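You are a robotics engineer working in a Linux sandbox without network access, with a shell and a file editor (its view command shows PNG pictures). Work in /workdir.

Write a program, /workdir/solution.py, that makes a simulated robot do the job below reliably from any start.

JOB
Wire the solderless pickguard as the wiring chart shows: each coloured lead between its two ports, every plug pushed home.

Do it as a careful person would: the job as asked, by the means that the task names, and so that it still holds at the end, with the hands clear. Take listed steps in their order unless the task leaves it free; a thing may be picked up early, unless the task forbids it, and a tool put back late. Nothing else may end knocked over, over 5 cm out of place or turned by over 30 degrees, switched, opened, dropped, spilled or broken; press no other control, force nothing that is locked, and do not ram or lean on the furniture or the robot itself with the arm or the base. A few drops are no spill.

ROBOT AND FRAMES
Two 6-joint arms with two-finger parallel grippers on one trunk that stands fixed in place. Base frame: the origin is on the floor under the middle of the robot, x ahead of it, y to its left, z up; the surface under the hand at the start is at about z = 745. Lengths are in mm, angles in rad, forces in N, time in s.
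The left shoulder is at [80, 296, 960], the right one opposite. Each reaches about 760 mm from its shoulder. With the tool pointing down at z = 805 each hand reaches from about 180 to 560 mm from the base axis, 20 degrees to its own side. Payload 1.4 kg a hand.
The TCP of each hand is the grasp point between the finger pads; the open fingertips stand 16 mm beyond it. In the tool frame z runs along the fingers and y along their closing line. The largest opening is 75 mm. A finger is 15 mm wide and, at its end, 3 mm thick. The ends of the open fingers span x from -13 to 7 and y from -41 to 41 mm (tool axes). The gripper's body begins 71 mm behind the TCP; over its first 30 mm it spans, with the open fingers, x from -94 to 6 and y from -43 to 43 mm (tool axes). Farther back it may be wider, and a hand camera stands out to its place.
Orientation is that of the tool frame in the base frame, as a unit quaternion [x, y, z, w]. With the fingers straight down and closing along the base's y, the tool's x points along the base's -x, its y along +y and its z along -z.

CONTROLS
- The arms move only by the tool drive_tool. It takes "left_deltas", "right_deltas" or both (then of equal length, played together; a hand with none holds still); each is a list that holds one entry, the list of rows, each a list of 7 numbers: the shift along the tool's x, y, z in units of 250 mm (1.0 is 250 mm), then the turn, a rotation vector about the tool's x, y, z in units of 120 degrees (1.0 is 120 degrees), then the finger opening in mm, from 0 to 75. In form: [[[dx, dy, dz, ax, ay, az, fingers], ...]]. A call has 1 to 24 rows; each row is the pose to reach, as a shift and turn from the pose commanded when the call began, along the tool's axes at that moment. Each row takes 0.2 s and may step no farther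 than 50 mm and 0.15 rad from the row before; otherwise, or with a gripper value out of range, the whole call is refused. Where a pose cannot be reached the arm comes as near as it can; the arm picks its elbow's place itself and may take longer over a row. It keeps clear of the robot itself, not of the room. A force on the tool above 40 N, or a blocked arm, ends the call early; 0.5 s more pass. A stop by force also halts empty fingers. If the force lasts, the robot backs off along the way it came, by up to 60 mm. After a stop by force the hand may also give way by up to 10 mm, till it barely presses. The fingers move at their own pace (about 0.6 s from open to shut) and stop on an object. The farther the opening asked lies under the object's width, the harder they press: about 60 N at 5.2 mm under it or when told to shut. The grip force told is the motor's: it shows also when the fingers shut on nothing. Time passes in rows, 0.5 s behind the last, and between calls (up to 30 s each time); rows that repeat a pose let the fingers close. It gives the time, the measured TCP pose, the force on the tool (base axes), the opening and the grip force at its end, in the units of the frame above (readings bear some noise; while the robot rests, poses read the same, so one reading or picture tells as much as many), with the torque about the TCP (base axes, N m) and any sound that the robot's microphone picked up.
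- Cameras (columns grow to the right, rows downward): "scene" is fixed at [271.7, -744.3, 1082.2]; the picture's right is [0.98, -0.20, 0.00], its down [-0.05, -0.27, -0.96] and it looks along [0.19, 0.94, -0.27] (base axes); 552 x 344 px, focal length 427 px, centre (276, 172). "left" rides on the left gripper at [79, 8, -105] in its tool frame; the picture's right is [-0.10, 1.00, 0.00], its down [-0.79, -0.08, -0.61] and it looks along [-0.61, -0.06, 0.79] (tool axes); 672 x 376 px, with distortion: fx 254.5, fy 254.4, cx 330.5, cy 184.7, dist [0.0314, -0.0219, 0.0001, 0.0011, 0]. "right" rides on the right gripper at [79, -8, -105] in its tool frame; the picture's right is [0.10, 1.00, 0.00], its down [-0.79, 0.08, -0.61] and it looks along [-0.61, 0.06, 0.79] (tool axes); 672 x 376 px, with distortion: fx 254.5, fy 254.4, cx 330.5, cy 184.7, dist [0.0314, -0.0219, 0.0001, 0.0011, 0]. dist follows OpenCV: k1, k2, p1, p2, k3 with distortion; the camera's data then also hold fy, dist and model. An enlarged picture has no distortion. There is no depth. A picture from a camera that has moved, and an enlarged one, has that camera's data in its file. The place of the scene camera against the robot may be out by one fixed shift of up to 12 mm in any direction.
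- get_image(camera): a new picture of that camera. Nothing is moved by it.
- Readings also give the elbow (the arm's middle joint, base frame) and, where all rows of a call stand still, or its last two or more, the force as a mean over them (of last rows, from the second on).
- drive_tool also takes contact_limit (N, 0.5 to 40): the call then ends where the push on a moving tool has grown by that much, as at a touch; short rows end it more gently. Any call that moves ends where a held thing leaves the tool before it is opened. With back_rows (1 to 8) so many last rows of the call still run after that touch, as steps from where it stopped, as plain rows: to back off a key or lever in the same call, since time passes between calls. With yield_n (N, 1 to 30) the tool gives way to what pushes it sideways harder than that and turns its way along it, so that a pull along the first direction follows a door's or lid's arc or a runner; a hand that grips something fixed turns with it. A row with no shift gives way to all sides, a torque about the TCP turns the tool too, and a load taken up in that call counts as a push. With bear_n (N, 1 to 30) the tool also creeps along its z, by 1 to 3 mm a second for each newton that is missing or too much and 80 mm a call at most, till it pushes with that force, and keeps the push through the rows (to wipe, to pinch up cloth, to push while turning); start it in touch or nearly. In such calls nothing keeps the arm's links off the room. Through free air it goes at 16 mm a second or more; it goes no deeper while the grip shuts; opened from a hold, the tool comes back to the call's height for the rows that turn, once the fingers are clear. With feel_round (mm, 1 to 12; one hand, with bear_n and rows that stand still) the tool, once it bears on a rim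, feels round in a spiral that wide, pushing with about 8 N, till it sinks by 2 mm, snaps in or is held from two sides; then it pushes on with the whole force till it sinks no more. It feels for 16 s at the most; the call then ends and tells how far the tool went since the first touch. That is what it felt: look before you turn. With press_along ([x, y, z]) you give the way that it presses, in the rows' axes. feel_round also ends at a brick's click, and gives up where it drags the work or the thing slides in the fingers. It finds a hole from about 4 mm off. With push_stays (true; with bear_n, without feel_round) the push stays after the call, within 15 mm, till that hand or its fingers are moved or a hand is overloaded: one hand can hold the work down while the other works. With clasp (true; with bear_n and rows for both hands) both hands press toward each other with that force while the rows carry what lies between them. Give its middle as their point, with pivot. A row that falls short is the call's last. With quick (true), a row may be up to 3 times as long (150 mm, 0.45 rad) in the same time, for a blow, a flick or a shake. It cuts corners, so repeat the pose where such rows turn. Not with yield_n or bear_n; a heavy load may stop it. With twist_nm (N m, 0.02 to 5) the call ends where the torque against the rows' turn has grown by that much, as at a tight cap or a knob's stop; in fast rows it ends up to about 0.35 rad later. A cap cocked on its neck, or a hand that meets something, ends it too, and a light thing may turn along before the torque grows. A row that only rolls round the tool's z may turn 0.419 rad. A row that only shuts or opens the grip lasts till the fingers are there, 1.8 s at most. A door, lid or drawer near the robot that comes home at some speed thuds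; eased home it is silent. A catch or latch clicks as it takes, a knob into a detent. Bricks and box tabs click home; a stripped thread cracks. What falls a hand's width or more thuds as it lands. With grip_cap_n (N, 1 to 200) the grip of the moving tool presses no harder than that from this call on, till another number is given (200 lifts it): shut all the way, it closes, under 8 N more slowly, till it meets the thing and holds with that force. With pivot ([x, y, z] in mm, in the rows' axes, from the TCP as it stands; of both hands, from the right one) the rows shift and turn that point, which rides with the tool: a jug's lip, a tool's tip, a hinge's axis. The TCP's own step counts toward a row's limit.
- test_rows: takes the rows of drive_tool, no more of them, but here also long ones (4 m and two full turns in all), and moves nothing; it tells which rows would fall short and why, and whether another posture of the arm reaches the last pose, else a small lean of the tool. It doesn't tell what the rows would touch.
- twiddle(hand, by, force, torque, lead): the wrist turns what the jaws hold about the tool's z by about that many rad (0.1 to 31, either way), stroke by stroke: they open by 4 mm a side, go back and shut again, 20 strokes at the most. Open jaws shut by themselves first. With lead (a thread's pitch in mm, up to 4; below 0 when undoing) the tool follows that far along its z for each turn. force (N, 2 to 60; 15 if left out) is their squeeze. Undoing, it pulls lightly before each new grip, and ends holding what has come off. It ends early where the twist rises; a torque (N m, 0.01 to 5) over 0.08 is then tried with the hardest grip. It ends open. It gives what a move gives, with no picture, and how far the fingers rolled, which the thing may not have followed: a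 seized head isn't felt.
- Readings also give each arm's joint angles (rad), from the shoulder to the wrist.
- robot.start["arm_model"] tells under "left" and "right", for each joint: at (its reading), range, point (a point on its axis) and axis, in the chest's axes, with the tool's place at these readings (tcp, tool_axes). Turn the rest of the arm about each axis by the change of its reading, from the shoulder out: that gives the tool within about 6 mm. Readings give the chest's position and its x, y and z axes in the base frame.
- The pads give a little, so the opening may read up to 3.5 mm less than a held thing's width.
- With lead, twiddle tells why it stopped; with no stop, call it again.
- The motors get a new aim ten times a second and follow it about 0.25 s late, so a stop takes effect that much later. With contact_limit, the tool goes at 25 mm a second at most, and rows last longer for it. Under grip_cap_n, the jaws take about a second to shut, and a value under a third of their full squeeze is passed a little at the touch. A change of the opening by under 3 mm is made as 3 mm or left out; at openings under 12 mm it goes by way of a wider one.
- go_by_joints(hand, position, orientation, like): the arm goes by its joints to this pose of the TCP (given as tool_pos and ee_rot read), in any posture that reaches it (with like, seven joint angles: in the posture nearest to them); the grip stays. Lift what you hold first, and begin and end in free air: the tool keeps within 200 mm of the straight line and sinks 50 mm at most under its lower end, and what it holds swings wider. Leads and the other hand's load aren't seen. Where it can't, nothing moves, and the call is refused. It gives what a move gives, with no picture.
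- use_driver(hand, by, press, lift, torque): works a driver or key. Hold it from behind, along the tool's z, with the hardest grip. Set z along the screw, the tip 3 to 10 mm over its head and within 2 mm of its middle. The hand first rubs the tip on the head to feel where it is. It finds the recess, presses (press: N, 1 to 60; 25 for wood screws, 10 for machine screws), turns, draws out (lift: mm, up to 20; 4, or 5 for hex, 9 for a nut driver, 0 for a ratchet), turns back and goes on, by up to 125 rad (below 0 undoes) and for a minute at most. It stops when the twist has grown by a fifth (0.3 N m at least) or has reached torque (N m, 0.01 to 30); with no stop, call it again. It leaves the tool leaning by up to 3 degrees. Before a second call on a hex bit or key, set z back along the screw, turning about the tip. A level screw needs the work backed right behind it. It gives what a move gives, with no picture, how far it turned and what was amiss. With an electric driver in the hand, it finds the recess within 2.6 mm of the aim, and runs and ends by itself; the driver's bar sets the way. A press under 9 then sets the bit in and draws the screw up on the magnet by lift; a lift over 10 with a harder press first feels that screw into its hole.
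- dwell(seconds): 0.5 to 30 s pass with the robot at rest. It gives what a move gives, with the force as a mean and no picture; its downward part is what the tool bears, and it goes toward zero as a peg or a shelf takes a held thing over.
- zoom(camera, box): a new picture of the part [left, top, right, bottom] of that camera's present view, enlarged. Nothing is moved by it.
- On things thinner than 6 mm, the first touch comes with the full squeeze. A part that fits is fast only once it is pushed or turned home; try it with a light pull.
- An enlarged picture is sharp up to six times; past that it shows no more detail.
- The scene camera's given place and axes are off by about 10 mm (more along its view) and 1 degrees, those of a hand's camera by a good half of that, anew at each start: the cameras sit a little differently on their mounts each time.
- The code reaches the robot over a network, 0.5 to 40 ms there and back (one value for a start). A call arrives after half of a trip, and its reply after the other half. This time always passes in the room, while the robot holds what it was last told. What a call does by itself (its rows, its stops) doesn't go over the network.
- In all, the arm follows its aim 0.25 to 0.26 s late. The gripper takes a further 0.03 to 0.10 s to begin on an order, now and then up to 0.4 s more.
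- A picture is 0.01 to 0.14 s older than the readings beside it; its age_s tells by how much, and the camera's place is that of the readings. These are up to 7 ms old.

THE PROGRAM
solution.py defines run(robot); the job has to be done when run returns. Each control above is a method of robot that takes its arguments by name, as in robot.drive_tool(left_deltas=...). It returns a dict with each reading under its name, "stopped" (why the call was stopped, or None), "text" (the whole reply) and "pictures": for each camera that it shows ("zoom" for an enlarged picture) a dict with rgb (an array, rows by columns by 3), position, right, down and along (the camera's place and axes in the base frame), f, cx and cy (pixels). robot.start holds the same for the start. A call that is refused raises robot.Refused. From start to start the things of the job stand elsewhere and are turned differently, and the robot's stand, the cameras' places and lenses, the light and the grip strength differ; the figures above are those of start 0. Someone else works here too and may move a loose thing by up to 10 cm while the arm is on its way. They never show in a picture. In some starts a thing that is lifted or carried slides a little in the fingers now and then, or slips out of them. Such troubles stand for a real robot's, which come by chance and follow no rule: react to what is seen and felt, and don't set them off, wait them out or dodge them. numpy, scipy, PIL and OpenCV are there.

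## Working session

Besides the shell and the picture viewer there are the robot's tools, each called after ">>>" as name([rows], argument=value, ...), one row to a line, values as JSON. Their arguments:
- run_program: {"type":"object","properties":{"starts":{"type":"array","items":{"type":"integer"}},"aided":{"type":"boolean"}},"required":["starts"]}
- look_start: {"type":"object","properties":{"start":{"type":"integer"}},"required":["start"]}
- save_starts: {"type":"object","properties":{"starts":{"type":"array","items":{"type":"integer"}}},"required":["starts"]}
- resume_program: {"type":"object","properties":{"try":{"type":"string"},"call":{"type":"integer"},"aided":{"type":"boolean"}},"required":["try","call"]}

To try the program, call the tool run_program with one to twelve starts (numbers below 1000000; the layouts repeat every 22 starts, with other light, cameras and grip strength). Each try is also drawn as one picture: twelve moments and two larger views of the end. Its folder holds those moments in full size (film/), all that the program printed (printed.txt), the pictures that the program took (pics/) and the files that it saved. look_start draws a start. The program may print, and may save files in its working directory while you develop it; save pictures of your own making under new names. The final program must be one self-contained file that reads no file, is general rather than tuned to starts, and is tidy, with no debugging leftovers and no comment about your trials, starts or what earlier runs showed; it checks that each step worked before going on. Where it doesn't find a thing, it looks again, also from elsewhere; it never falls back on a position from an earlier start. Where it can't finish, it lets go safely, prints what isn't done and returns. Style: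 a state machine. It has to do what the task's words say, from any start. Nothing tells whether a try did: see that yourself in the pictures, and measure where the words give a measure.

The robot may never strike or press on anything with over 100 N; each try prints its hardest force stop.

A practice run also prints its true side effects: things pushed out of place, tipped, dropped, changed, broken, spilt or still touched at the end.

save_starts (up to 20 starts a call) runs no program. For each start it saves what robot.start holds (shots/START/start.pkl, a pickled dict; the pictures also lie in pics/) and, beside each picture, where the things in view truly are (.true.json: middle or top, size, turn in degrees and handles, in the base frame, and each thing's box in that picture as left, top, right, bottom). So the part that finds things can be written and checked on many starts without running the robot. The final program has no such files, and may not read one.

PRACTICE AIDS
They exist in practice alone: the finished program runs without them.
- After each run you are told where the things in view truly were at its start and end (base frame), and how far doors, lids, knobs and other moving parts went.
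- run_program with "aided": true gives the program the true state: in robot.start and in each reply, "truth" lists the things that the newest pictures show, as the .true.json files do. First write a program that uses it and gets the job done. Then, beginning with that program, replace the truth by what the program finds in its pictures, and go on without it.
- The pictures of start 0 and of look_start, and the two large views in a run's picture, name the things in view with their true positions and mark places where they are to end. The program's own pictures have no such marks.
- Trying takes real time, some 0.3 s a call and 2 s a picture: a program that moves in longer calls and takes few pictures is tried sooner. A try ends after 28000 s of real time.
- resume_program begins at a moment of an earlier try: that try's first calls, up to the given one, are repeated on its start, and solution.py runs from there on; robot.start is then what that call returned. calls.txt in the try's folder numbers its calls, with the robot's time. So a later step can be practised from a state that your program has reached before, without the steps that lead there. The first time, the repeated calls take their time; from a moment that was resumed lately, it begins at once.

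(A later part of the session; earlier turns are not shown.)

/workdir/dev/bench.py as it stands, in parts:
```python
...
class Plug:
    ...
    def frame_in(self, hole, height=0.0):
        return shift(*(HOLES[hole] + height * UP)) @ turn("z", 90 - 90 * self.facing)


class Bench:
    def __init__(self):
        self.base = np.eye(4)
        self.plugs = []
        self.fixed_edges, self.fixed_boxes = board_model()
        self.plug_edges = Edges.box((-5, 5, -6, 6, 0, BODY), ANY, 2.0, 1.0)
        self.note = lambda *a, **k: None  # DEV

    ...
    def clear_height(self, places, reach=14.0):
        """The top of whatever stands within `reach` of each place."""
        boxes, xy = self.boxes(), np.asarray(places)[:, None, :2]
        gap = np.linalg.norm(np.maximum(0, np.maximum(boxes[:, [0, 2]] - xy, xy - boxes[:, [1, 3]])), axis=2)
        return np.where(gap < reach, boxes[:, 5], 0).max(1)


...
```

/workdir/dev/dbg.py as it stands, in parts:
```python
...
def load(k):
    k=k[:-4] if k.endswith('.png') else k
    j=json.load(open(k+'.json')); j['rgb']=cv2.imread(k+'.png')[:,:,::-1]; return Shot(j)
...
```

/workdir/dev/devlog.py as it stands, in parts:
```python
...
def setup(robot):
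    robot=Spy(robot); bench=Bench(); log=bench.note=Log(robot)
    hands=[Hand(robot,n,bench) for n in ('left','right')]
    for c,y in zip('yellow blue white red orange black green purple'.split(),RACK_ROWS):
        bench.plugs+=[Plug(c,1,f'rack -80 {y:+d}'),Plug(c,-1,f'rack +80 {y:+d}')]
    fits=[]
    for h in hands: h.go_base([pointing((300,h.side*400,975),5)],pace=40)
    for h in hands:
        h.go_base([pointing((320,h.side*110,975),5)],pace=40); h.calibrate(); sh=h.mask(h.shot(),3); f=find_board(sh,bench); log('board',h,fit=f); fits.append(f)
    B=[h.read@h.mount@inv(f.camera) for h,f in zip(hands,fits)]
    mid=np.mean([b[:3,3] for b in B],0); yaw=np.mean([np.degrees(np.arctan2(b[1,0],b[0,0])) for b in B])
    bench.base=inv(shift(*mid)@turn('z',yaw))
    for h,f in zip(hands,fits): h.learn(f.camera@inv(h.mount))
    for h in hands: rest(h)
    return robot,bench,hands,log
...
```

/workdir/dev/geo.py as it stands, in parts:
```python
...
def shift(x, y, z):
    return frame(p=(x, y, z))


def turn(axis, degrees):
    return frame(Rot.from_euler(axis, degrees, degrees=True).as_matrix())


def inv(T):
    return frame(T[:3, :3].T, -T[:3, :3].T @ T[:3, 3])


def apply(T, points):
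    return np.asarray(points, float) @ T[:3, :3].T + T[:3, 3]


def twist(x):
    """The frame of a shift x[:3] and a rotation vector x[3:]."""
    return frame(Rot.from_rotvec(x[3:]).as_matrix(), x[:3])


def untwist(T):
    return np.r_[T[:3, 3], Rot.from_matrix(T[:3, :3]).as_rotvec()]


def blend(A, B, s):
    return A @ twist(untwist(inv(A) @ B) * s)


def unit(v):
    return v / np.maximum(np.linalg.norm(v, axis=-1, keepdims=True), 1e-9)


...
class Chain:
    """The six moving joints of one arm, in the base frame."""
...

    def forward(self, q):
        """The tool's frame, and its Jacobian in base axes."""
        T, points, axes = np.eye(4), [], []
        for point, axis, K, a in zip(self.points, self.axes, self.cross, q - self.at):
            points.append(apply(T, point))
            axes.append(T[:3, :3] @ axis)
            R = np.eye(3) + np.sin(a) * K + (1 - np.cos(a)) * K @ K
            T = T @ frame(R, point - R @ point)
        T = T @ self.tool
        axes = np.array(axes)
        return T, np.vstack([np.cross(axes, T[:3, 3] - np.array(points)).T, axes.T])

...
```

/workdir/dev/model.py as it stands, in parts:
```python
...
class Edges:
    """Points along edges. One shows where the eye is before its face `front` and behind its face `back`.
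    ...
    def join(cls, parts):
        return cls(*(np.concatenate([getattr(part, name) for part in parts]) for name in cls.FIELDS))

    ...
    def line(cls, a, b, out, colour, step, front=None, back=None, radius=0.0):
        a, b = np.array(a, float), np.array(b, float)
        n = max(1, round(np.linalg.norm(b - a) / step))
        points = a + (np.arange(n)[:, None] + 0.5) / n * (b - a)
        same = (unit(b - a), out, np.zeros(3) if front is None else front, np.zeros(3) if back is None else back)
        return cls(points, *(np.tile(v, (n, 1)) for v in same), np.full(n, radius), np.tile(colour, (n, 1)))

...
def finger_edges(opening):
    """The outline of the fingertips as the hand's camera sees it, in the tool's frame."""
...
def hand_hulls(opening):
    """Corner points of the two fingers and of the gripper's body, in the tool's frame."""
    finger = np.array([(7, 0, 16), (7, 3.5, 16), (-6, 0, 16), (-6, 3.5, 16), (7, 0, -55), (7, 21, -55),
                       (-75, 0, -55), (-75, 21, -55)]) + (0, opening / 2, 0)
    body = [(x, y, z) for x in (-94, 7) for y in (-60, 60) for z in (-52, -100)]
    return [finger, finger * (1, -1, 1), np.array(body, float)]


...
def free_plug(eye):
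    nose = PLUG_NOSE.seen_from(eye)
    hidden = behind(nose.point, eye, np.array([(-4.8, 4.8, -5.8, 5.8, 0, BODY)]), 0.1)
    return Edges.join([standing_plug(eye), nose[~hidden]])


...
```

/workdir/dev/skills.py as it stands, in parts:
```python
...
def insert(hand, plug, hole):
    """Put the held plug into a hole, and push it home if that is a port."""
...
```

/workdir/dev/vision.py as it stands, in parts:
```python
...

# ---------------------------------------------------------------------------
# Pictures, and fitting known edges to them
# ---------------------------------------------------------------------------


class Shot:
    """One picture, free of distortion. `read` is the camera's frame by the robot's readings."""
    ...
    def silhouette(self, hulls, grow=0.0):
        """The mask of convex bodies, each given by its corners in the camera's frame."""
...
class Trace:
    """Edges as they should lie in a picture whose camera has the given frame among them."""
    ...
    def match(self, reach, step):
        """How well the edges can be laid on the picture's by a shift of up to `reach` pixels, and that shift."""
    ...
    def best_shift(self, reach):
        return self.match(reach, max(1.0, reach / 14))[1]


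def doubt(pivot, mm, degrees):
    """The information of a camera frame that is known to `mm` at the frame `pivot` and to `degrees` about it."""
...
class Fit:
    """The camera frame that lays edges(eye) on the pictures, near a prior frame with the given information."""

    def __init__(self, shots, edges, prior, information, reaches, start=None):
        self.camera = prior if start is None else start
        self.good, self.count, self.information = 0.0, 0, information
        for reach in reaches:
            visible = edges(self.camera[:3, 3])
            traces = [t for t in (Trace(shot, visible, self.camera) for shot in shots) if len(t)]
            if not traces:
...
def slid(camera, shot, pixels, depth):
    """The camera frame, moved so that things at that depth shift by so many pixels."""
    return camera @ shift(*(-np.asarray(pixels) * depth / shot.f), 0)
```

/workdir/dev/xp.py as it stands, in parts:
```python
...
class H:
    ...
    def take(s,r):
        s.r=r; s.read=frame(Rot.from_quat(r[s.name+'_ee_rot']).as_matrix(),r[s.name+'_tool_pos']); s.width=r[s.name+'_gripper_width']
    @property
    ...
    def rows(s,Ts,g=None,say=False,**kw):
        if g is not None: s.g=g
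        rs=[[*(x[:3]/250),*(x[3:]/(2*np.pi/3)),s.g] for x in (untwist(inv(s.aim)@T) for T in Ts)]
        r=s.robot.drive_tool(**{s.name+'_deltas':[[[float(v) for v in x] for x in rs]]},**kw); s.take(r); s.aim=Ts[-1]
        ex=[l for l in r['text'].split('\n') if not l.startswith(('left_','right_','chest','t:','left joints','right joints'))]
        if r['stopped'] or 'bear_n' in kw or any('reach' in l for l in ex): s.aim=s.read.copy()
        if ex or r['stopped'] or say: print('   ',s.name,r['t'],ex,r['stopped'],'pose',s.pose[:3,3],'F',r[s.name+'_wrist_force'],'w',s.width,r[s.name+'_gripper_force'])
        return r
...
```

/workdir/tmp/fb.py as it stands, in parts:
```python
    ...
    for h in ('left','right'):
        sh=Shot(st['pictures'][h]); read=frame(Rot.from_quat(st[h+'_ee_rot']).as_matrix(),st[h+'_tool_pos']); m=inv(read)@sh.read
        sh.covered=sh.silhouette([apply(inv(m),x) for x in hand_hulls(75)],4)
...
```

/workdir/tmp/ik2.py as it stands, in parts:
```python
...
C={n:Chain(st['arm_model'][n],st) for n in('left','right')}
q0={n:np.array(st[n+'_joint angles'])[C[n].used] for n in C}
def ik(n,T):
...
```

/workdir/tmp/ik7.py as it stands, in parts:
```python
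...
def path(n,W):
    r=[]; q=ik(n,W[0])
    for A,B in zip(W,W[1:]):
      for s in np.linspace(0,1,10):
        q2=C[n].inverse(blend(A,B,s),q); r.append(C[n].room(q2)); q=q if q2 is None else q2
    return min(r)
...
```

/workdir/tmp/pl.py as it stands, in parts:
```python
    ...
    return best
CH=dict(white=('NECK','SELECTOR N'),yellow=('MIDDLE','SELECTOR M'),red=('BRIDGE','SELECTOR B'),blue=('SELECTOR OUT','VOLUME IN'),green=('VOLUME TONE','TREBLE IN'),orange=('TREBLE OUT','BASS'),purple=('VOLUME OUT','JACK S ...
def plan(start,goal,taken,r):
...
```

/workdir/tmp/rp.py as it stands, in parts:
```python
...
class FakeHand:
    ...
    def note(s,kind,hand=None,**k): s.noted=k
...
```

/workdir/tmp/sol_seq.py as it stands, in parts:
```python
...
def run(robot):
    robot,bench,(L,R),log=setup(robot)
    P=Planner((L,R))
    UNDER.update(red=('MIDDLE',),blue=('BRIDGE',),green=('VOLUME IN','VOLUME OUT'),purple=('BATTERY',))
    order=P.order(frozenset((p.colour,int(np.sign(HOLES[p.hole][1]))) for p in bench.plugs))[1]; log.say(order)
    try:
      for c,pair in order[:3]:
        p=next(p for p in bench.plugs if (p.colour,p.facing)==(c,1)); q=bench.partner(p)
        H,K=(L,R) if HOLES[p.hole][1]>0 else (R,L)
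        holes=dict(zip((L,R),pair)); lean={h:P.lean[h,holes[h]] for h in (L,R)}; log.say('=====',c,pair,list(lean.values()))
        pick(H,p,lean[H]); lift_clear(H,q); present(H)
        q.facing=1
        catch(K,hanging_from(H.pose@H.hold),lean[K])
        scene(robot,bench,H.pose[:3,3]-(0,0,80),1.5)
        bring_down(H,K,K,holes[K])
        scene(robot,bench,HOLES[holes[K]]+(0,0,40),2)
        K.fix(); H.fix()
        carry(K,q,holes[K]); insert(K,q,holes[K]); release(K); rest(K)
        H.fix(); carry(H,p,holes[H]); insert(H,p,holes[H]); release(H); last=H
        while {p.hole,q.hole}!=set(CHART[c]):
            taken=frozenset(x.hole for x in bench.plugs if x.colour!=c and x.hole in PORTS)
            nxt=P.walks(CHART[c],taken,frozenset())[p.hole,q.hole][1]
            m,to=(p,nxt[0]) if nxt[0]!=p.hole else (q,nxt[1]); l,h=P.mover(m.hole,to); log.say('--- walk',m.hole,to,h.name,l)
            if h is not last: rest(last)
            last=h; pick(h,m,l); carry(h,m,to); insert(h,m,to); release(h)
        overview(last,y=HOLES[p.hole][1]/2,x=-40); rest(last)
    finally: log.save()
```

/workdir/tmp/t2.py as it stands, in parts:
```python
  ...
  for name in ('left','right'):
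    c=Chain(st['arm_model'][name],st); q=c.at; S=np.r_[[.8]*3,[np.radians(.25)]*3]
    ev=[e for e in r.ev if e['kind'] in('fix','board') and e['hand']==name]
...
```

```bash
cd /workdir && mkdir -p old/v2 && cp dev/*.py old/v2/ && python3 - <<'E'
import re
s=open('dev/geo.py').read()
i=s.index('    def forward(self, q):')
s=s[:i]+'''    def links(self, q):
        """The tool's frame, and a point and the direction of each joint's axis."""
        T, points, axes = np.eye(4), [], []
        for point, axis, K, a in zip(self.points, self.axes, self.cross, q - self.at):
            points.append(apply(T, point))
            axes.append(T[:3, :3] @ axis)
            R = np.eye(3) + np.sin(a) * K + (1 - np.cos(a)) * K @ K
            T = T @ frame(R, point - R @ point)
        return T @ self.tool, np.array(points), np.array(axes)

    def forward(self, q):
        """The tool's frame, and its Jacobian in base axes."""
        T, points, axes = self.links(q)
        return T, np.vstack([np.cross(axes, T[:3, 3] - points).T, axes.T])

    def inverse(self, goal, q):
        """The joint angles, starting from q, that come nearest to a tool frame, and whether they reach it."""
        scale = np.array([1, 1, 1, 200, 200, 200])
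        for _ in range(25):
            T, J = self.forward(q)
            miss = np.r_[goal[:3, 3] - T[:3, 3], Rot.from_matrix(goal[:3, :3] @ T[:3, :3].T).as_rotvec()] * scale
            if np.linalg.norm(miss) < 0.005:
                return q, True
            J = J * scale[:, None]
            step = np.linalg.solve(J.T @ J + 4 * np.eye(6), J.T @ miss)
            q = np.clip(q + step * min(1, 0.4 / np.abs(step).max()), self.low, self.high)
        return q, False

    def room(self, goal, q):
        """How far the joints are from their ends, and the elbow from straight, in rad; negative if out of reach."""
        q, reached = self.inverse(goal, q)
        return min(*(q - self.low), *(self.high - q), q[2] - 0.45) if reached else -1.0

    def faults(self, q):
        """How the usual faults of a soft arm shift and turn the tool, in its own axes: one column each."""
        T, points, axes = self.links(q)
        masses = [(1.2, (points[1] + points[2]) / 2, 2), (1.2, (points[2] + points[3]) / 2, 3),
                  (0.5, points[3], 4), (1.0, apply(T, (-44, 0, -110)), 6)]
        torque = sum(kg * (np.cross(at - points, (0, 0, -0.00981)) * axes).sum(1) * (np.arange(6) < carriers)
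                     for kg, at, carriers in masses)
        to_tool = np.kron(np.eye(2), T[:3, :3].T)
        J = to_tool @ np.vstack([np.cross(axes, T[:3, 3] - points).T, axes.T]) * DEGREE
        stand = to_tool @ np.block([[np.eye(3), -np.cross(np.eye(3), T[:3, 3] - (420, 0, 780))], [np.zeros((3, 3)), np.eye(3)]])
        return np.hstack([J * 1.5, J * torque * (0, 0.15, 0.25, 0.7, 1, 1), J * (q - self.at) * 0.3,
                          stand * (12, 12, 12, DEGREE, DEGREE, 3 * DEGREE), np.diag([4, 4, 4, DEGREE, DEGREE, DEGREE])])
'''
s=s.replace('''# ---------------------------------------------------------------------------


def frame''','''# ---------------------------------------------------------------------------

DEGREE = np.pi / 180


def frame''')
open('dev/geo.py','w').write(s)
E
cat > dev/hand.py <<'E'
from vision import *

# ---------------------------------------------------------------------------
# One arm with its gripper and camera
# ---------------------------------------------------------------------------


class Trouble(Exception):
    """A step did not work."""


def pointing(place, lean=0.0, yaw=0.0):
    """The tool frame with the fingers down, leaning away from the robot by `lean` degrees."""
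    return shift(*place) @ turn("z", yaw) @ turn("y", 180 - lean)


def play(moves, **options):
    """Play a row for each aim in `moves`, a list of aims for each hand."""
    lead = next(iter(moves))
    for first in range(0, len(moves[lead]), 24):
        parts = {hand: aims[first:first + 24] for hand, aims in moves.items()}
        rows = {f"{hand.name}_deltas": [[hand.row(aim) for aim in part]] for hand, part in parts.items()}
        reply = lead.robot.drive_tool(**rows, **options)
        for hand in lead.bench.hands:
            hand.take(reply)
        for hand, part in parts.items():
            hand.aim = hand.read.copy() if reply["stopped"] else part[-1]
        lead.bench.note('drive', lead, reply=reply)  # DEV
        if reply["stopped"]:
            raise Trouble(f"the {lead.name} hand was stopped: {reply['stopped']}")


def rows_through(moves, pace):
    """Fill in rows between the aims, as many for each hand."""
    rows = {hand: [] for hand in moves}
    for aims in zip(*moves.values()):
        starts = [rows[hand][-1] if rows[hand] else hand.aim for hand in moves]
        steps = np.array([untwist(inv(start) @ aim) for start, aim in zip(starts, aims)])
        n = int((np.linalg.norm(steps.reshape(-1, 2, 3), axis=2) / (pace, 0.11)).max()) + 1
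        for hand, start, aim in zip(moves, starts, aims):
            rows[hand] += [blend(start, aim, (k + 1) / n) for k in range(n)]
    return rows


def go_together(moves, pace=25.0, **options):
    """Take one hand or both through free air along poses."""
    play(rows_through({hand: [hand.aim_for(pose) for pose in poses] for hand, poses in moves.items()}, pace), **options)
    for hand in moves:
        hand.note_lag(0.4)
        hand.creeps = 0


class Hand:
    """Frames are in the board's frame, except `read` and `aim`, which are the robot's own figures."""

    MAX_LAG = np.array([10, 10, 10, 0.05, 0.05, 0.05])
    NOISE = np.array([0.8, 0.8, 0.8, 0.0044, 0.0044, 0.0044])
    PLAY = np.array([0.01, 0.004, 0.004, 0.008, 0.018, 0.018])

    def __init__(self, robot, name, bench):
        self.robot, self.name, self.bench = robot, name, bench
        self.side = 1 if name == "left" else -1
        self.chain = Chain(robot.start["arm_model"][name], robot.start)
        self.take(robot.start)
        self.aim, self.opening, self.lag, self.creeps = self.read.copy(), 75.0, np.zeros(6), 0
        self.given_mount = self.mount = inv(self.read) @ Shot(robot.start["pictures"][name]).read
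        self.fixes, self.fault_sizes, self.latest = [], np.zeros(30), (np.zeros(3), np.zeros(6))
        self.plug, self.hold, self.square = None, None, False
        self.wide = self.close = None

    @property
    def other(self):
        return next(hand for hand in self.bench.hands if hand is not self)

    def take(self, reply):
        get = lambda key: reply[f"{self.name}_{key}"]
        self.read = frame(Rot.from_quat(get("ee_rot")).as_matrix(), get("tool_pos"))
        self.width, self.force = get("gripper_width"), np.array(get("wrist_force"))
        self.joints = np.array(get("joint angles"))[self.chain.used]
        self.text = reply["text"]

    def heard(self, sound):
        return any(line.startswith("heard") and sound in line for line in self.text.split("\n"))

    # The readings are some millimetres and degrees out. Each fix by the camera tells by how much.
    # The arm's faults are estimated from all fixes, and what they leave unexplained holds near the last one.

    def error(self, read, q):
        at, rest = self.latest
        return twist(self.chain.faults(q) @ self.fault_sizes + rest * np.exp(-np.sum((read[:3, 3] - at) ** 2) / 70 ** 2))

    def learn(self, pose, keep=True):
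        at, faults = self.read[:3, 3].copy(), self.chain.faults(self.joints)
        error = untwist(inv(self.bench.base @ self.read) @ pose)
        if keep:
            self.fixes = [fix for fix in self.fixes if np.linalg.norm(fix[0] - at) > 12]
            self.fixes.append((at, faults / self.NOISE[:, None], error / self.NOISE))
            A, b = np.vstack([fix[1] for fix in self.fixes]), np.hstack([fix[2] for fix in self.fixes])
            weight = np.ones(len(b))
            for _ in range(3):
                self.fault_sizes = np.linalg.solve((A.T * weight) @ A + np.eye(A.shape[1]), (A.T * weight) @ b)
                weight = 1 / (1 + ((A @ self.fault_sizes - b) / 3) ** 2)
        self.latest = at, error - faults @ self.fault_sizes

    @property
    def pose(self):
        return self.bench.base @ self.read @ self.error(self.read, self.joints)

    def reading_for(self, pose):
        plain, q = inv(self.bench.base) @ pose, self.joints
        read = plain @ inv(self.error(self.read, q))
        for _ in range(2):
            q = self.chain.inverse(read, q)[0]
            read = plain @ inv(self.error(read, q))
        return read

    def room(self, pose):
        return self.chain.room(self.reading_for(pose), self.joints)

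    # Moving. The soft joints come to rest short of their aim, by `lag`.

    def aim_for(self, pose):
        return self.reading_for(pose) @ twist(self.lag)

    def note_lag(self, gain):
        self.lag += gain * np.clip(untwist(inv(self.read) @ self.aim) - self.lag, -self.MAX_LAG, self.MAX_LAG)

    def row(self, aim):
        step = untwist(inv(self.aim) @ aim) / ([250] * 3 + [2 * np.pi / 3] * 3)
        return [*map(float, step), self.opening]

    def go(self, poses, opening=None, pace=25.0, **options):
        self.opening = self.opening if opening is None else float(opening)
        go_together({self: poses}, pace, **options)

    def go_base(self, poses, opening=None, pace=40.0):
        self.go([self.bench.base @ pose for pose in poses], opening, pace)

    def grip(self, opening):
        self.opening = float(opening)
        play({self: [self.aim] * 3})

    def upward(self, mm):
        """The shift that takes an aim up by so much."""
        return shift(*(self.read[:3, :3] @ self.pose[2, :3] * mm))

    def rise(self, mm, pace=2.0):
        play(rows_through({self: [self.upward(mm) @ self.aim]}, pace))

    def creep(self, pose, beyond=0.0):
        """Come down to a pose close by, and `beyond` it, with the play of each joint always taken up the same way."""
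        aim = self.aim_for(pose)
        q = self.chain.inverse(aim, self.joints)[0]
        J = self.chain.forward(q)[1]
        lift = np.linalg.lstsq(J, (0, 0, 6, 0, 0, 0), rcond=None)[0].clip(-0.05, 0.05)
        back = lift + self.PLAY * (1, *np.sign(lift[1:4]), -np.sign(J[:3, 0] @ J[:3, 4]), 1)
        near = [aim @ inv(self.chain.forward(q)[0]) @ self.chain.forward(q + k * back)[0] for k in (1, 0.7, 0.45, 0.25, 0.1, 0)]
        down = [self.upward(-mm) @ aim for mm in np.linspace(0, beyond, int(np.ceil(beyond / 1.5)) + 1)[1:]]
        play({self: rows_through({self: near[:1]}, 8)[self] + near + down})
        if not beyond:
            self.creeps += 1
            self.note_lag(1 / min(self.creeps, 5))

    # Looking

    def shot(self, point=None, zoom=1.0):
        """A picture, enlarged about a point given in the tool's frame."""
        box = np.array([0, 0, 672, 376])
        if point is not None:
            seen, half = apply(inv(self.mount), point), np.array([336, 189]) / zoom
            middle = np.clip(seen[:2] / seen[2] * 254.5 + (330.5, 184.7), half, box[2:] - half)
            box = np.r_[middle - half, middle + half]
        picture = self.robot.zoom(camera=self.name, box=[int(v) for v in box])["pictures"]["zoom"]
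        shot = Shot(picture)
        shot.picture = picture  # DEV
        return self.mask(shot)

    def mask(self, shot, margin=1.2):
        """Mark where the grippers hide the view; the margin is in mm at the fingertips."""
        hulls = [apply(inv(self.mount), hull) for hull in hand_hulls(self.width)]
        beside = inv(self.pose @ self.mount) @ self.other.pose
        if np.linalg.norm(beside[:3, 3]) < 260:
            hulls += [hull for hull in (apply(beside, h) for h in hand_hulls(self.other.width)) if hull[:, 2].min() > 10]
        shot.covered = shot.silhouette(hulls, margin * shot.f / 145)
        return shot

    def calibrate(self):
        """Find the camera's place on the gripper from the look of the fingertips."""
        shot, edges, fits = self.shot((0, 0, 8), 2.2), finger_edges(self.width), []
        shot.covered[:] = 0
        for depth in range(-18, 19, 6):
            start = self.given_mount @ shift(0, 0, depth)
            start = slid(start, shot, Trace(shot, edges, start).best_shift(shot.f * 0.1), 140 - depth)
            fits.append(Fit([shot], lambda eye: edges, self.given_mount, doubt(np.eye(4), 10, 0.7), (6, 4, 3, 2, 2), start))
        best = max(fits, key=lambda fit: fit.good)
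        self.bench.note('calibrate', self, fit=best)  # DEV
        self.mount = best.camera
        return best.share

    def fit_board(self, prior, information, reach, step, variants):
        """The best fit of the board to the wide picture, searched within `reach` pixels of each variant of the prior."""
        starts = []
        for camera in (prior @ variant for variant in variants):
            trace = Trace(self.wide, self.bench.edges(camera[:3, 3]), camera)
            if len(trace) < 60:
                raise Trouble(f"the {self.name} camera does not face the board")
            score, pixels = trace.match(reach, step)
            starts.append((score, slid(camera, self.wide, pixels, np.median(trace.edges.point[:, 2]))))
        fits = [Fit([self.wide], self.bench.edges, prior, information, (7, 5, 4, 3, 2, 2), start)
                for _, start in sorted(starts, key=lambda item: -item[0])[:4]]
        return max(fits, key=lambda fit: fit.share)

    def fix(self, close=None, keep=True):
        """Find the tool's pose from a picture of the board; with `close`, also from an enlarged one about that point."""
        self.wide, prior = self.shot(), self.pose @ self.mount
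        information = doubt(inv(self.mount), 4, 1.5)
        fit = self.fit_board(prior, information, 8, 1, [np.eye(4)])
        if fit.share < 0.62:
            information = doubt(inv(self.mount), 15, 4)
            variants = [shift(0, 0, depth) @ turn("z", roll) for depth in (-15, 0, 15) for roll in (-4, 0, 4)]
            fit = max(fit, self.fit_board(prior, information, 45, 3, variants), key=lambda fit: fit.share)
        if fit.share < 0.48:
            self.bench.note('lost', self, fit=fit)  # DEV
            raise Trouble(f"the {self.name} camera does not recognise the board")
        if close is not None:
            self.close = self.shot(close, 5.5)
            fit = Fit([self.wide, self.close], self.bench.edges, prior, information, (4, 3, 2, 2), fit.camera)
        self.bench.note('fix', self, fit=fit, prior=prior, close=close)  # DEV
        self.learn(fit.camera @ inv(self.mount), keep)
E
python3 - <<'E'
import re
s=open('/workdir/dev/bench.py').read()
s=s.replace("        self.plugs = []\n","        self.hands, self.plugs = [], []\n")
open('/workdir/dev/bench.py','w').write(s)
E
python3 - <<'E'
import pickle,numpy as np,sys
sys.path.insert(0,'/workdir/dev')
from hand import *
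st=pickle.load(open('/workdir/shots/0/start.pkl','rb'))
c=Chain(st['arm_model']['left'],st); print(c.low,c.high,c.at); print(c.points,c.axes, c.faults(c.at).shape)
E
grep -h "stopped" runs/*/printed.txt runs/*/notes.txt | head
```

```text
[-2.58309 -1.53589  0.03491 -1.53589  0.03491 -2.05949] [3.01942 2.05949 3.05433 1.53589 3.10669 2.05949] [0.18483 0.09931 1.72823 1.309   1.56486 0.18099]
[[  60.12     299.876    919.3    ]
 [  79.81852  296.16812  960.2    ]
 [ 105.5166   291.35784 1222.9    ]
 [ 353.39808  244.95868 1218.7    ]
 [ 392.59516  237.643   1144.9    ]
 [ 353.89796  244.65848 1109.4    ]] [[ 0.          0.         -1.        ]
 [ 0.18408999  0.98290939  0.        ]
 [ 0.18408999  0.98290939  0.        ]
 [ 0.18408999  0.98290939  0.        ]
 [ 0.98289711 -0.18408769  0.00499985]
 [-0.00389716  0.00680135  0.99996928]] (6, 30)
feel (3, 0) [1.9 0.7 0.3] -> [ 0.9 -0.7 -9.4] [-0.5, 0.3, 2.5] ['the left tool went since the first touch: [-0.3, -0.6, -5.4]', 'heard: snap', 'stopped in row 4 (left hand): it sank and bears again, or is held from two sides; the commanded pose is now the measured one'] 272.0
```

```bash
cd /workdir && cat > dev/skills.py <<'E'
from bench import *

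# ---------------------------------------------------------------------------
# Moving one plug from hole to hole
# ---------------------------------------------------------------------------

OPEN = 24.0
TRAVEL = 140.0
PADS = np.array([0.5, 0.0, 10.5])
NOSE_VIEW = (2, 0, 20)
HOVER = 3.5
TRIALS = ((0.3, 0), (0.3, 0), (1.2, 0), (-0.7, 0), (0.3, 0.8), (0.3, -0.8), (2.0, 0), (-1.5, 0))


def grasp_pose(place, lean, height=0.0):
    """The tool frame that holds an upright plug standing at a place."""
    return pointing(place + (10.5 + height) * UP, lean) @ shift(*-PADS)


def holds_plug(hand):
    return 9.0 < hand.width < 12.2


def raised(pose):
    """A pose lifted to the height for travel; the hand leans more, as its wrist needs that."""
    rise = max(0, TRAVEL - pose[2, 3])
    return shift(0, 0, rise) @ pose @ turn("y", -min(12, rise / 6))


def resting_pose(hand):
    return hand.bench.base @ pointing((290, 330 * hand.side, 990), 20)


def rest(hand):
    """Take an empty hand up and out of the other's way."""
    if np.linalg.norm((hand.pose - resting_pose(hand))[:3, 3]) > 40:
        hand.go([raised(hand.pose), resting_pose(hand)], pace=40)


def travel(hand, goal, opening=None):
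    """Take the empty hand up, across and down to a pose."""
    rest(hand.other)
    start = hand.pose
    if np.linalg.norm(goal[:2, 3] - start[:2, 3]) > 8:
        hand.go([raised(start), raised(goal)], opening, pace=35)
        hand.fix()
    hand.go([goal], opening)


def sight_standing(hand, plug):
    """The frame of a plug in its hole, from the last enlarged picture; None if it is not there."""
    camera, fits = hand.pose @ hand.mount, []
    loose = plug.hole in RACK_HOLES
    for yaw in (0, -18, 18) if loose else (0,):
        prior = inv(plug.frame_in(plug.hole) @ turn("z", yaw)) @ camera
        information = doubt(inv(prior), (1.2, 1.2, 0.4) if loose else 0.5, (4, 4, 10) if loose else 2)
        fits.append(Fit([hand.close], standing_plug, prior, information, (14, 10, 6, 4, 3, 2, 2)))
    best = max(fits, key=lambda fit: fit.good)
    hand.bench.note('standing', hand, fit=best, plug=plug, frame=camera @ inv(best.camera))  # DEV
    return camera @ inv(best.camera) if best.share > 0.3 else None


def sight_held(hand, mm=0.5, degrees=3.0):
    """Fit the held plug's frame in the tool's frame to the last enlarged picture."""
    prior = inv(hand.hold) @ hand.mount
    information = doubt(inv(prior) @ shift(0, 0, 10), (mm, 0.3, mm), (0.5, degrees, 0.5))
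    fit = Fit([hand.mask(hand.close, 0)], held_plug, prior, information, (10, 7, 5, 3, 2, 2))
    hand.bench.note('held', hand, fit=fit, frame=hand.mount @ inv(fit.camera))  # DEV
    hand.hold = hand.mount @ inv(fit.camera)


def squared(hold):
    """A plug's frame in the tool's frame as the flat pads leave it."""
    up = unit(hold[:3, 2] * (1, 0, 1))
    side = np.array([0, np.sign(hold[1, 1]), 0])
    return frame(np.c_[np.cross(side, up), side, up], hold[:3, 3] * (1, 0, 1))


def pick(hand, plug, lean):
    """Grip a plug and draw it out of its hole. Tells whether it stood there."""
    place = HOLES[plug.hole]
    travel(hand, grasp_pose(place, lean, 20), OPEN)
    hand.fix(apply(inv(hand.pose), place + 9 * UP))
    standing = sight_standing(hand, plug)
    if standing is None:
        plug.hole = None
        return False
    goal = grasp_pose(standing[:3, 3], lean)
    for _ in range(5):
        hand.creep(goal)
        hand.fix()
        if (np.abs(goal[:3, 3] - hand.pose[:3, 3]) < (1.4, 2.0, 1.0)).all():
            break
    hand.grip(0)
    if not holds_plug(hand):
        raise Trouble(f"the fingers did not close on the {plug.colour} plug")
    hand.hold = squared(inv(hand.pose) @ frame(plug.frame_in(plug.hole)[:3, :3], standing[:3, 3]))
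    hand.plug, hand.square = plug, plug.facing > 0
    for rise in (17, 6, 6) if plug.hole in PORTS else (11,):
        hand.rise(rise, pace=3)
        if hand.heard("pop"):
            break
    plug.hole = None
    hand.fix(NOSE_VIEW)
    sight_held(hand)
    return True


def carry_path(bench, start, goal):
    """Places for a held plug on its way, with its nose clear of all that stands there."""
    n = int(np.linalg.norm((goal - start)[:2]) / 8) + 2
    places = np.linspace(start, goal, n)
    need = bench.clear_height(places) + NOSE + 8
    apart = np.linalg.norm(places[:, None, :2] - places[:, :2], axis=2)
    places[:, 2] = np.maximum(places[:, 2], (need - 1.0 * apart).max(1))
    return [*places, goal]


def carry(hand, hole):
    """Bring the held plug over a hole."""
    goal = hand.plug.frame_in(hole, NOSE + 10)
    path = carry_path(hand.bench, (hand.pose @ hand.hold)[:3, 3], goal[:3, 3])
    hand.go([frame(goal[:3, :3], place) @ inv(hand.hold) for place in path], pace=12)
    hand.fix()


def nose_from(hand, hole):
    """Where the tip of the held plug's nose is, from the mouth of a hole."""
    return apply(hand.pose @ hand.hold, -NOSE * UP) - HOLES[hole]


def push_in(hand, hole, offset):
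    """Line the nose up with a port and push. Tells whether the plug snapped home."""
    over = lambda: shift(*offset, 0) @ hand.plug.frame_in(hole, NOSE + HOVER) @ inv(hand.hold)
    for _ in range(4):
        hand.creep(over())
        hand.fix(NOSE_VIEW)
        sight_held(hand, mm=0.15)
        hand.bench.note('line', hand, miss=nose_from(hand, hole), F=hand.force)  # DEV
        if np.abs(nose_from(hand, hole) - (*offset, HOVER)).max() < 2.5:
            break
    while hand.creeps < 3:
        hand.creep(over())
        hand.bench.note('line', hand, miss=nose_from(hand, hole))  # DEV
    free, depth = hand.force[2], 15
    hand.creep(over(), HOVER + depth)
    while not hand.heard("snap") and hand.force[2] - free < 22 and depth < 30:
        hand.rise(-3, pace=1.5)
        depth += 3
    snapped = hand.heard("snap")
    hand.bench.note('push', hand, depth=depth, force=hand.force[2] - free, snapped=snapped)  # DEV
    hand.rise(depth - (NOSE + 2 if snapped else 4), pace=4)
    return snapped


def insert(hand, hole):
    """Push the held plug home in a port."""
    for offset in TRIALS:
        snapped = push_in(hand, hole, offset)
        hand.fix(NOSE_VIEW, keep=False)
        sight_held(hand, mm=0.15)
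        hand.bench.note('sunk', hand, nose=nose_from(hand, hole), F=hand.force)  # DEV
        if snapped:
            hand.plug.hole = hole
            return
        hand.rise(12, pace=4)
    raise Trouble(f"the {hand.plug.colour} plug does not go into {hole}")


def let_go(hand):
    hand.grip(OPEN)
    hand.plug = None


def seat(hand, hole):
    """Put the held plug into a port and take the hand off it."""
    carry(hand, hole)
    insert(hand, hole)
    let_go(hand)
    hand.rise(26, pace=8)
E
cat > dev/pair.py <<'E'
from skills import *

# ---------------------------------------------------------------------------
# Taking both plugs of a lead, one in each hand
# ---------------------------------------------------------------------------

BEND = 21.0
APART = 104.0


def upright_hold(lean):
    """A plug's frame in the tool's frame, with its cord leading away from the camera."""
    return inv(grasp_pose(np.zeros(3), lean))


def hanging_from(held):
    """The frame of the plug that hangs from a held one. Its top turns to where the cord leaves."""
    bend, out = np.arccos(-held[2, 0]), unit(held[:3, 0] * (1, 1, 0))
    boot = apply(held, BOOT) + 2 * BEND * np.sin(bend / 2) * out - (CORD - 2 * BEND * (1 - np.cos(bend / 2))) * UP
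    R = np.c_[UP, np.cross(out, UP), out]
    return frame(R, boot - R @ BOOT)


def lift_clear(hand, centre=None):
    """Raise the held plug, in an arc about the other end of its cord if that is known, till that end hangs free."""
    start = hand.pose
    boot = apply(start @ hand.hold, BOOT)
    if centre is None:
        steps = [max(0, 200 - boot[2]) * k / 5 * UP for k in range(1, 6)]
    else:
        out = unit((boot - centre) * (1, 1, 0))
        steps = [centre + radius * (np.cos(a * DEGREE) * out + np.sin(a * DEGREE) * UP) - boot
                 for a, radius in ((15, 141), (30, 138), (45, 136), (62, 135), (70, 175))]
    poses = [shift(*step) @ start @ turn("y", -3 * k) for k, step in enumerate(steps)]
    hand.go(poses, pace=12)
    hand.go([shift(0, 0, 70) @ poses[-1] @ turn("y", -15)], pace=20)


def present(holder):
    """Hold the lead high, so that the top of the hanging plug faces the other hand."""
    s = holder.side
    pose = pointing((0, 0, 0), 78) @ turn("z", -78 * s * np.sign(holder.hold[0, 0]))
    back = -(pose @ holder.hold)[:3, 0]
    heading = 58 * s - np.degrees(np.arctan2(back[1], back[0]))
    holder.go_base([shift(460, 150 * s, 1320) @ turn("z", heading) @ pose], pace=25)


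def hanging_plug(eye):
    """The edges that show of a plug with the first piece of its cord."""
    side = unit(np.cross((1, 0, 0), eye - BOOT))
    cord = [Edges.line(BOOT + (3, 0, 0), BOOT + (13, 0, 0), s * side, ANY, 0.6, radius=1.1) for s in (-1, 1)]
    return Edges.join([free_plug(eye), *cord])


def sight_hanging(hand, expected, reach, turns=(0,)):
    """The frame, in the tool's frame, of a hanging plug within `reach` mm of where it is expected; or None."""
    middle = apply(expected, (0, 0, 7))
    depth = apply(inv(hand.mount), middle)[2]
    shot = hand.shot(middle, np.clip(0.72 * depth / (reach + 14), 2, 5.5))
    pixel, starts = shot.f / depth, []
    for degrees in turns:
        for scale in (0.88, 1.0, 1.13) if reach > 15 else (1.0,):
            camera = inv(expected @ shift(*BOOT) @ turn("x", degrees) @ shift(*-BOOT)) @ hand.mount
            camera = camera @ shift(*(apply(inv(camera), (0, 0, 7)) * (1 - scale)))
            trace = Trace(shot, hanging_plug(camera[:3, 3])[::2], camera)
            if len(trace) > 20:
                score, pixels = trace.match(reach * pixel, round(0.9 * pixel))
                starts.append((score, slid(camera, shot, pixels, depth * scale)))
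    fits = []
    for _, start in sorted(starts, key=lambda item: -item[0])[:4]:
        information = doubt(inv(start) @ shift(0, 0, 7), 12, (15, 6, 6))
        fits.append(Fit([shot], hanging_plug, start, information, (10, 8, 6, 4, 3, 2, 2)))
    best = max(fits, key=lambda fit: fit.good, default=None)
    if best is not None:  # DEV
        hand.bench.note('hanging', hand, fit=best, frame=hand.mount @ inv(best.camera), expected=expected)  # DEV
    return hand.mount @ inv(best.camera) if best is not None and best.share > 0.45 else None


def catch(hand, plug, hanging, lean):
    """Grip the plug that hangs at about the given frame, from its top."""
    wanted = upright_hold(lean)
    hand.go([hanging @ inv(wanted) @ shift(0, 0, -70)], 50, pace=40)
    seen = sight_hanging(hand, inv(hand.pose) @ hanging, 32, range(-60, 61, 20))
    for attempt in range(7):
        if seen is None:
            raise Trouble(f"the {plug.colour} plug is not seen hanging from its cord")
        miss = apply(seen, 10.5 * UP) - PADS
        if (np.abs(miss) < (1.6, 3.0, 1.1)).all():
            break
        hanging = hand.pose @ seen
        if attempt < 2:
            hand.go([hanging @ inv(wanted) @ shift(0, 0, -30 * (attempt == 0))], 36, pace=12)
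        else:
            hand.creep(hand.pose @ shift(*miss))
        seen = sight_hanging(hand, inv(hand.pose) @ hanging, 10)
    hand.grip(0)
    if seen is None or not holds_plug(hand):
        raise Trouble(f"the fingers did not close on the hanging {plug.colour} plug")
    hand.plug, hand.hold, hand.square, plug.facing = plug, squared(seen), True, 1
    hand.close = hand.shot(NOSE_VIEW, 5.5)
    sight_held(hand, 1.5, 6)


def part_hands(holder, catcher):
    """Take the hands from one above the other to side by side."""
    s, base = holder.side, holder.bench.base
    go_together({holder: [base @ pointing((460, 135 * s, 1220), 65, -25 * s) @ turn("z", 10 * s)],
                 catcher: [base @ pointing((460, 40 * s, 1160), 85, 40 * s)]})


def bring_down(first, hole):
    """Take both plugs down to the board: the first hand's over the hole, the other's beside it."""
    second = first.other
    for height, above, tilt in ((75, 5, 12), (24, 26, 0)):
        places = {first: HOLES[hole] + height * UP, second: HOLES[hole] + (0, APART * second.side, height + above)}
        tilts = {first: tilt, second: 32 - tilt / 2}
        go_together({hand: [shift(*places[hand]) @ turn("x", -tilts[hand] * hand.side) @ inv(hand.hold)] for hand in places})
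        if tilt:
            second.fix()
        first.fix()
E
cat > dev/plan.py <<'E'
import heapq
from functools import lru_cache
from pair import *

# ---------------------------------------------------------------------------
# Planning. Where a hand cannot reach a port, it puts its plug into a free one
# for the time being, and the plugs are then moved on one at a time.
# ---------------------------------------------------------------------------

CHART = {
    "white": ("NECK", "SELECTOR N"), "yellow": ("MIDDLE", "SELECTOR M"), "red": ("BRIDGE", "SELECTOR B"),
    "blue": ("SELECTOR OUT", "VOLUME IN"), "green": ("VOLUME TONE", "TREBLE IN"), "orange": ("TREBLE OUT", "BASS"),
    "purple": ("VOLUME OUT", "JACK SIG"), "black": ("BATTERY", "JACK 9V"),
}
LEANS, CATCH_LEAN = (12, 16, 20, 24, 28, 32), 24
UNDER = {"red": ("MIDDLE",), "blue": ("BRIDGE",), "green": ("VOLUME IN", "VOLUME OUT"), "purple": ("BATTERY",)}


def least_lean(hand, place):
    """The least lean with which a hand works at a place; None if it is out of reach."""
    for lean in LEANS:
        if all(hand.room(shift(5, 0, 0) @ grasp_pose(place, lean, height)) > 0.1 for height in (30, 0)):
            return lean
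    return None


@lru_cache(None)
def spans(a, b):
    """Whether the cord is long enough for plugs in two ports, with a loop that turns it back."""
    offset, radius = HOLES[a] - HOLES[b], 9.0
    across = abs(offset[1]) - 2 * radius
    return np.hypot(offset[0], across) + radius * (np.pi if across > 0 else 4.5) < CORD - 8


class Planner:
    def __init__(self, bench):
        self.hands, self.to_base = bench.hands, inv(bench.base)
        self.lean = {(hand, port): least_lean(hand, HOLES[port]) for hand in self.hands for port in PORTS}

    def leftward(self, place):
        return apply(self.to_base, place)[1]

    @lru_cache(None)
    def mover(self, a, b):
        """The lean and the hand that take a plug from one port to another; None if neither hand can."""
        options = [(max(self.lean[hand, a], self.lean[hand, b]), hand) for hand in self.hands
                   if self.lean[hand, a] and self.lean[hand, b]]
        side = self.leftward((HOLES[a] + HOLES[b]) / 2)
        return min(options, key=lambda option: (option[0], -option[1].side * side), default=None)

    @lru_cache(None)
    def walks(self, goal, taken, covered):
        """For each pair of ports that a lead's plugs may stand in: the cost of going on to the goal, and the next pair."""
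        best, queue = {}, [(0.0, goal, goal), (0.0, goal[::-1], goal)]
        free = [port for port in PORTS if port not in taken]
        while queue:
            cost, pair, after = heapq.heappop(queue)
            if pair in best:
                continue
            best[pair] = cost, after
            for k in (0, 1):
                moved, fixed = pair[k], pair[1 - k]
                for port in free:
                    before = (fixed, port) if k else (port, fixed)
                    if before not in best and port not in pair and spans(port, fixed) and self.mover(port, moved):
                        crosses = (PORTS[port][1] > PORTS[fixed][1]) != (PORTS[moved][1] > PORTS[fixed][1])
                        step = 1 + 0.6 * crosses + 3 * (moved in covered) + self.mover(port, moved)[0] / 100
                        heapq.heappush(queue, (cost + step, before, pair))
        return best

    def first_ports(self, colour, taken, covered):
        """The cost of wiring a lead, and the ports that the left and the right hand put its plugs into first."""
        options = [(99.0, None)]
        for pair, (cost, _) in self.walks(CHART[colour], taken, covered).items():
            leans = [self.lean[hand, port] for hand, port in zip(self.hands, pair)]
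            if all(lean and lean <= CATCH_LEAN for lean in leans):
                crosses = PORTS[pair[0]][1] < PORTS[pair[1]][1]
                options.append((cost + 0.6 * crosses + 3 * len(covered & set(pair)) + sum(leans) / 100, pair))
        return min(options, key=lambda option: option[0])

    @lru_cache(None)
    def order(self, colours):
        """The least cost of wiring the leads of these colours after all others, and the order for it."""
        done = set(CHART) - colours
        taken = frozenset(port for colour in done for port in CHART[colour])
        covered = frozenset(port for colour in done for port in UNDER.get(colour, ()))
        options = []
        for colour in colours:
            later, rest_of_order = self.order(colours - {colour})
            options.append((round(self.first_ports(colour, taken, covered)[0] + later, 3), [colour, *rest_of_order]))
        return min(options, default=(0.0, []))
E
cat > tmp/pl2.py <<'E'
import sys,pickle,time; sys.path.insert(0,'/workdir/dev')
import plan
from plan import *
class Rb: start=pickle.load(open('shots/0/start.pkl','rb'))
if len(sys.argv)>1: plan.CATCH_LEAN=int(sys.argv[1])
for x,y in ((420,45),(470,-5),(470,45),(470,-105),(420,-105),(370,45),(470,-55),(370,-55),(420,95),(470,95)):
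    b=Bench(); b.base=inv(shift(x,y,739)); b.hands=[Hand(Rb,n,b) for n in('left','right')]
    t=time.time(); P=Planner(b); t1=time.time()
    c,o=P.order(frozenset(CHART)); print(x,y,'%.1f'%c,'%.1f %.1f s'%(t1-t,time.time()-t1))
    taken=frozenset();cov=frozenset();out=[]
    for col in o:
        _,p=P.first_ports(col,taken,cov); s=col+' '
        if p is None: s+='NONE'
        else:
            s+='/'.join(f'{a}@{P.lean[h,a]}' for h,a in zip(b.hands,p))
            while set(p)!=set(CHART[col]):
                n=P.walks(CHART[col],taken,cov)[p][1]; k=int(n[0]==p[0]); l,h=P.mover(p[k],n[k]); s+=f' [{p[k]}>{n[k]} {h.name[0]}{l}]'; p=n
        out.append(s); taken|=set(CHART[col]); cov|=set(plan.UNDER.get(col,()))
    print('    ','\n     '.join(x for x in out if '[' in x or 'NONE' in x)); print('    ',o)
E
python3 tmp/pl2.py
```

```text
420 45 3.8 0.5 0.5 s
     white SELECTOR N@12/SELECTOR B@12 [SELECTOR B>NECK l12]
     ['black', 'orange', 'purple', 'white', 'yellow', 'red', 'blue', 'green']
470 -5 4.0 0.7 0.6 s
     black VOLUME IN@12/JACK 9V@12 [VOLUME IN>BATTERY r12]
     ['black', 'orange', 'purple', 'white', 'yellow', 'red', 'blue', 'green']
470 45 5.4 0.8 0.5 s
     black TREBLE IN@12/JACK 9V@12 [TREBLE IN>BATTERY r16]
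     white SELECTOR N@12/VOLUME IN@12 [VOLUME IN>NECK l12]
     yellow SELECTOR M@12/VOLUME IN@12 [VOLUME IN>MIDDLE l12]
     ['black', 'orange', 'purple', 'white', 'yellow', 'red', 'blue', 'green']
470 -105 12.6 1.2 0.5 s
     black SELECTOR M@12/BRIDGE@12 [SELECTOR M>JACK 9V r12] [BRIDGE>BATTERY r12]
     orange SELECTOR OUT@20/TREBLE OUT@12 [SELECTOR OUT>BASS r12]
     purple SELECTOR M@12/VOLUME OUT@12 [SELECTOR M>JACK SIG r12]
     green SELECTOR B@16/TREBLE IN@12 [SELECTOR B>VOLUME TONE r12]
     ['black', 'orange', 'blue', 'purple', 'green', 'white', 'yellow', 'red']
420 -105 5.8 1.0 0.6 s
     black VOLUME IN@24/JACK 9V@12 [VOLUME IN>BATTERY r12]
     orange VOLUME TONE@24/BASS@12 [VOLUME TONE>TREBLE OUT r12]
     purple VOLUME IN@24/JACK SIG@12 [VOLUME IN>VOLUME OUT r12]
     ['black', 'orange', 'purple', 'white', 'yellow', 'red', 'blue', 'green']
370 45 2.1 0.3 0.6 s
     
     ['black', 'orange', 'purple', 'white', 'yellow', 'red', 'blue', 'green']
470 -55 5.7 1.0 0.6 s
     black VOLUME TONE@20/JACK 9V@12 [VOLUME TONE>BATTERY r12]
     orange VOLUME TONE@20/BASS@12 [VOLUME TONE>TREBLE OUT r12]
     purple VOLUME TONE@20/JACK SIG@12 [VOLUME TONE>VOLUME OUT r12]
     ['black', 'orange', 'purple', 'white', 'yellow', 'red', 'blue', 'green']
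370 -55 3.1 0.5 0.6 s
     black BRIDGE@12/JACK 9V@12 [BRIDGE>BATTERY r12]
     ['black', 'orange', 'purple', 'white', 'yellow', 'red', 'blue', 'green']
420 95 4.3 0.6 0.6 s
     white SELECTOR N@12/VOLUME IN@12 [VOLUME IN>NECK l12]
     yellow SELECTOR M@12/VOLUME IN@12 [VOLUME IN>MIDDLE l12]
     ['black', 'orange', 'purple', 'white', 'yellow', 'red', 'blue', 'green']
470 95 6.3 0.9 0.6 s
     white SELECTOR N@12/VOLUME IN@20 [VOLUME IN>NECK l12]
     yellow SELECTOR M@12/VOLUME TONE@12 [VOLUME TONE>MIDDLE l12]
     red SELECTOR B@12/TREBLE IN@12 [TREBLE IN>BRIDGE l12]
     ['black', 'orange', 'purple', 'white', 'yellow', 'red', 'blue', 'green']
```

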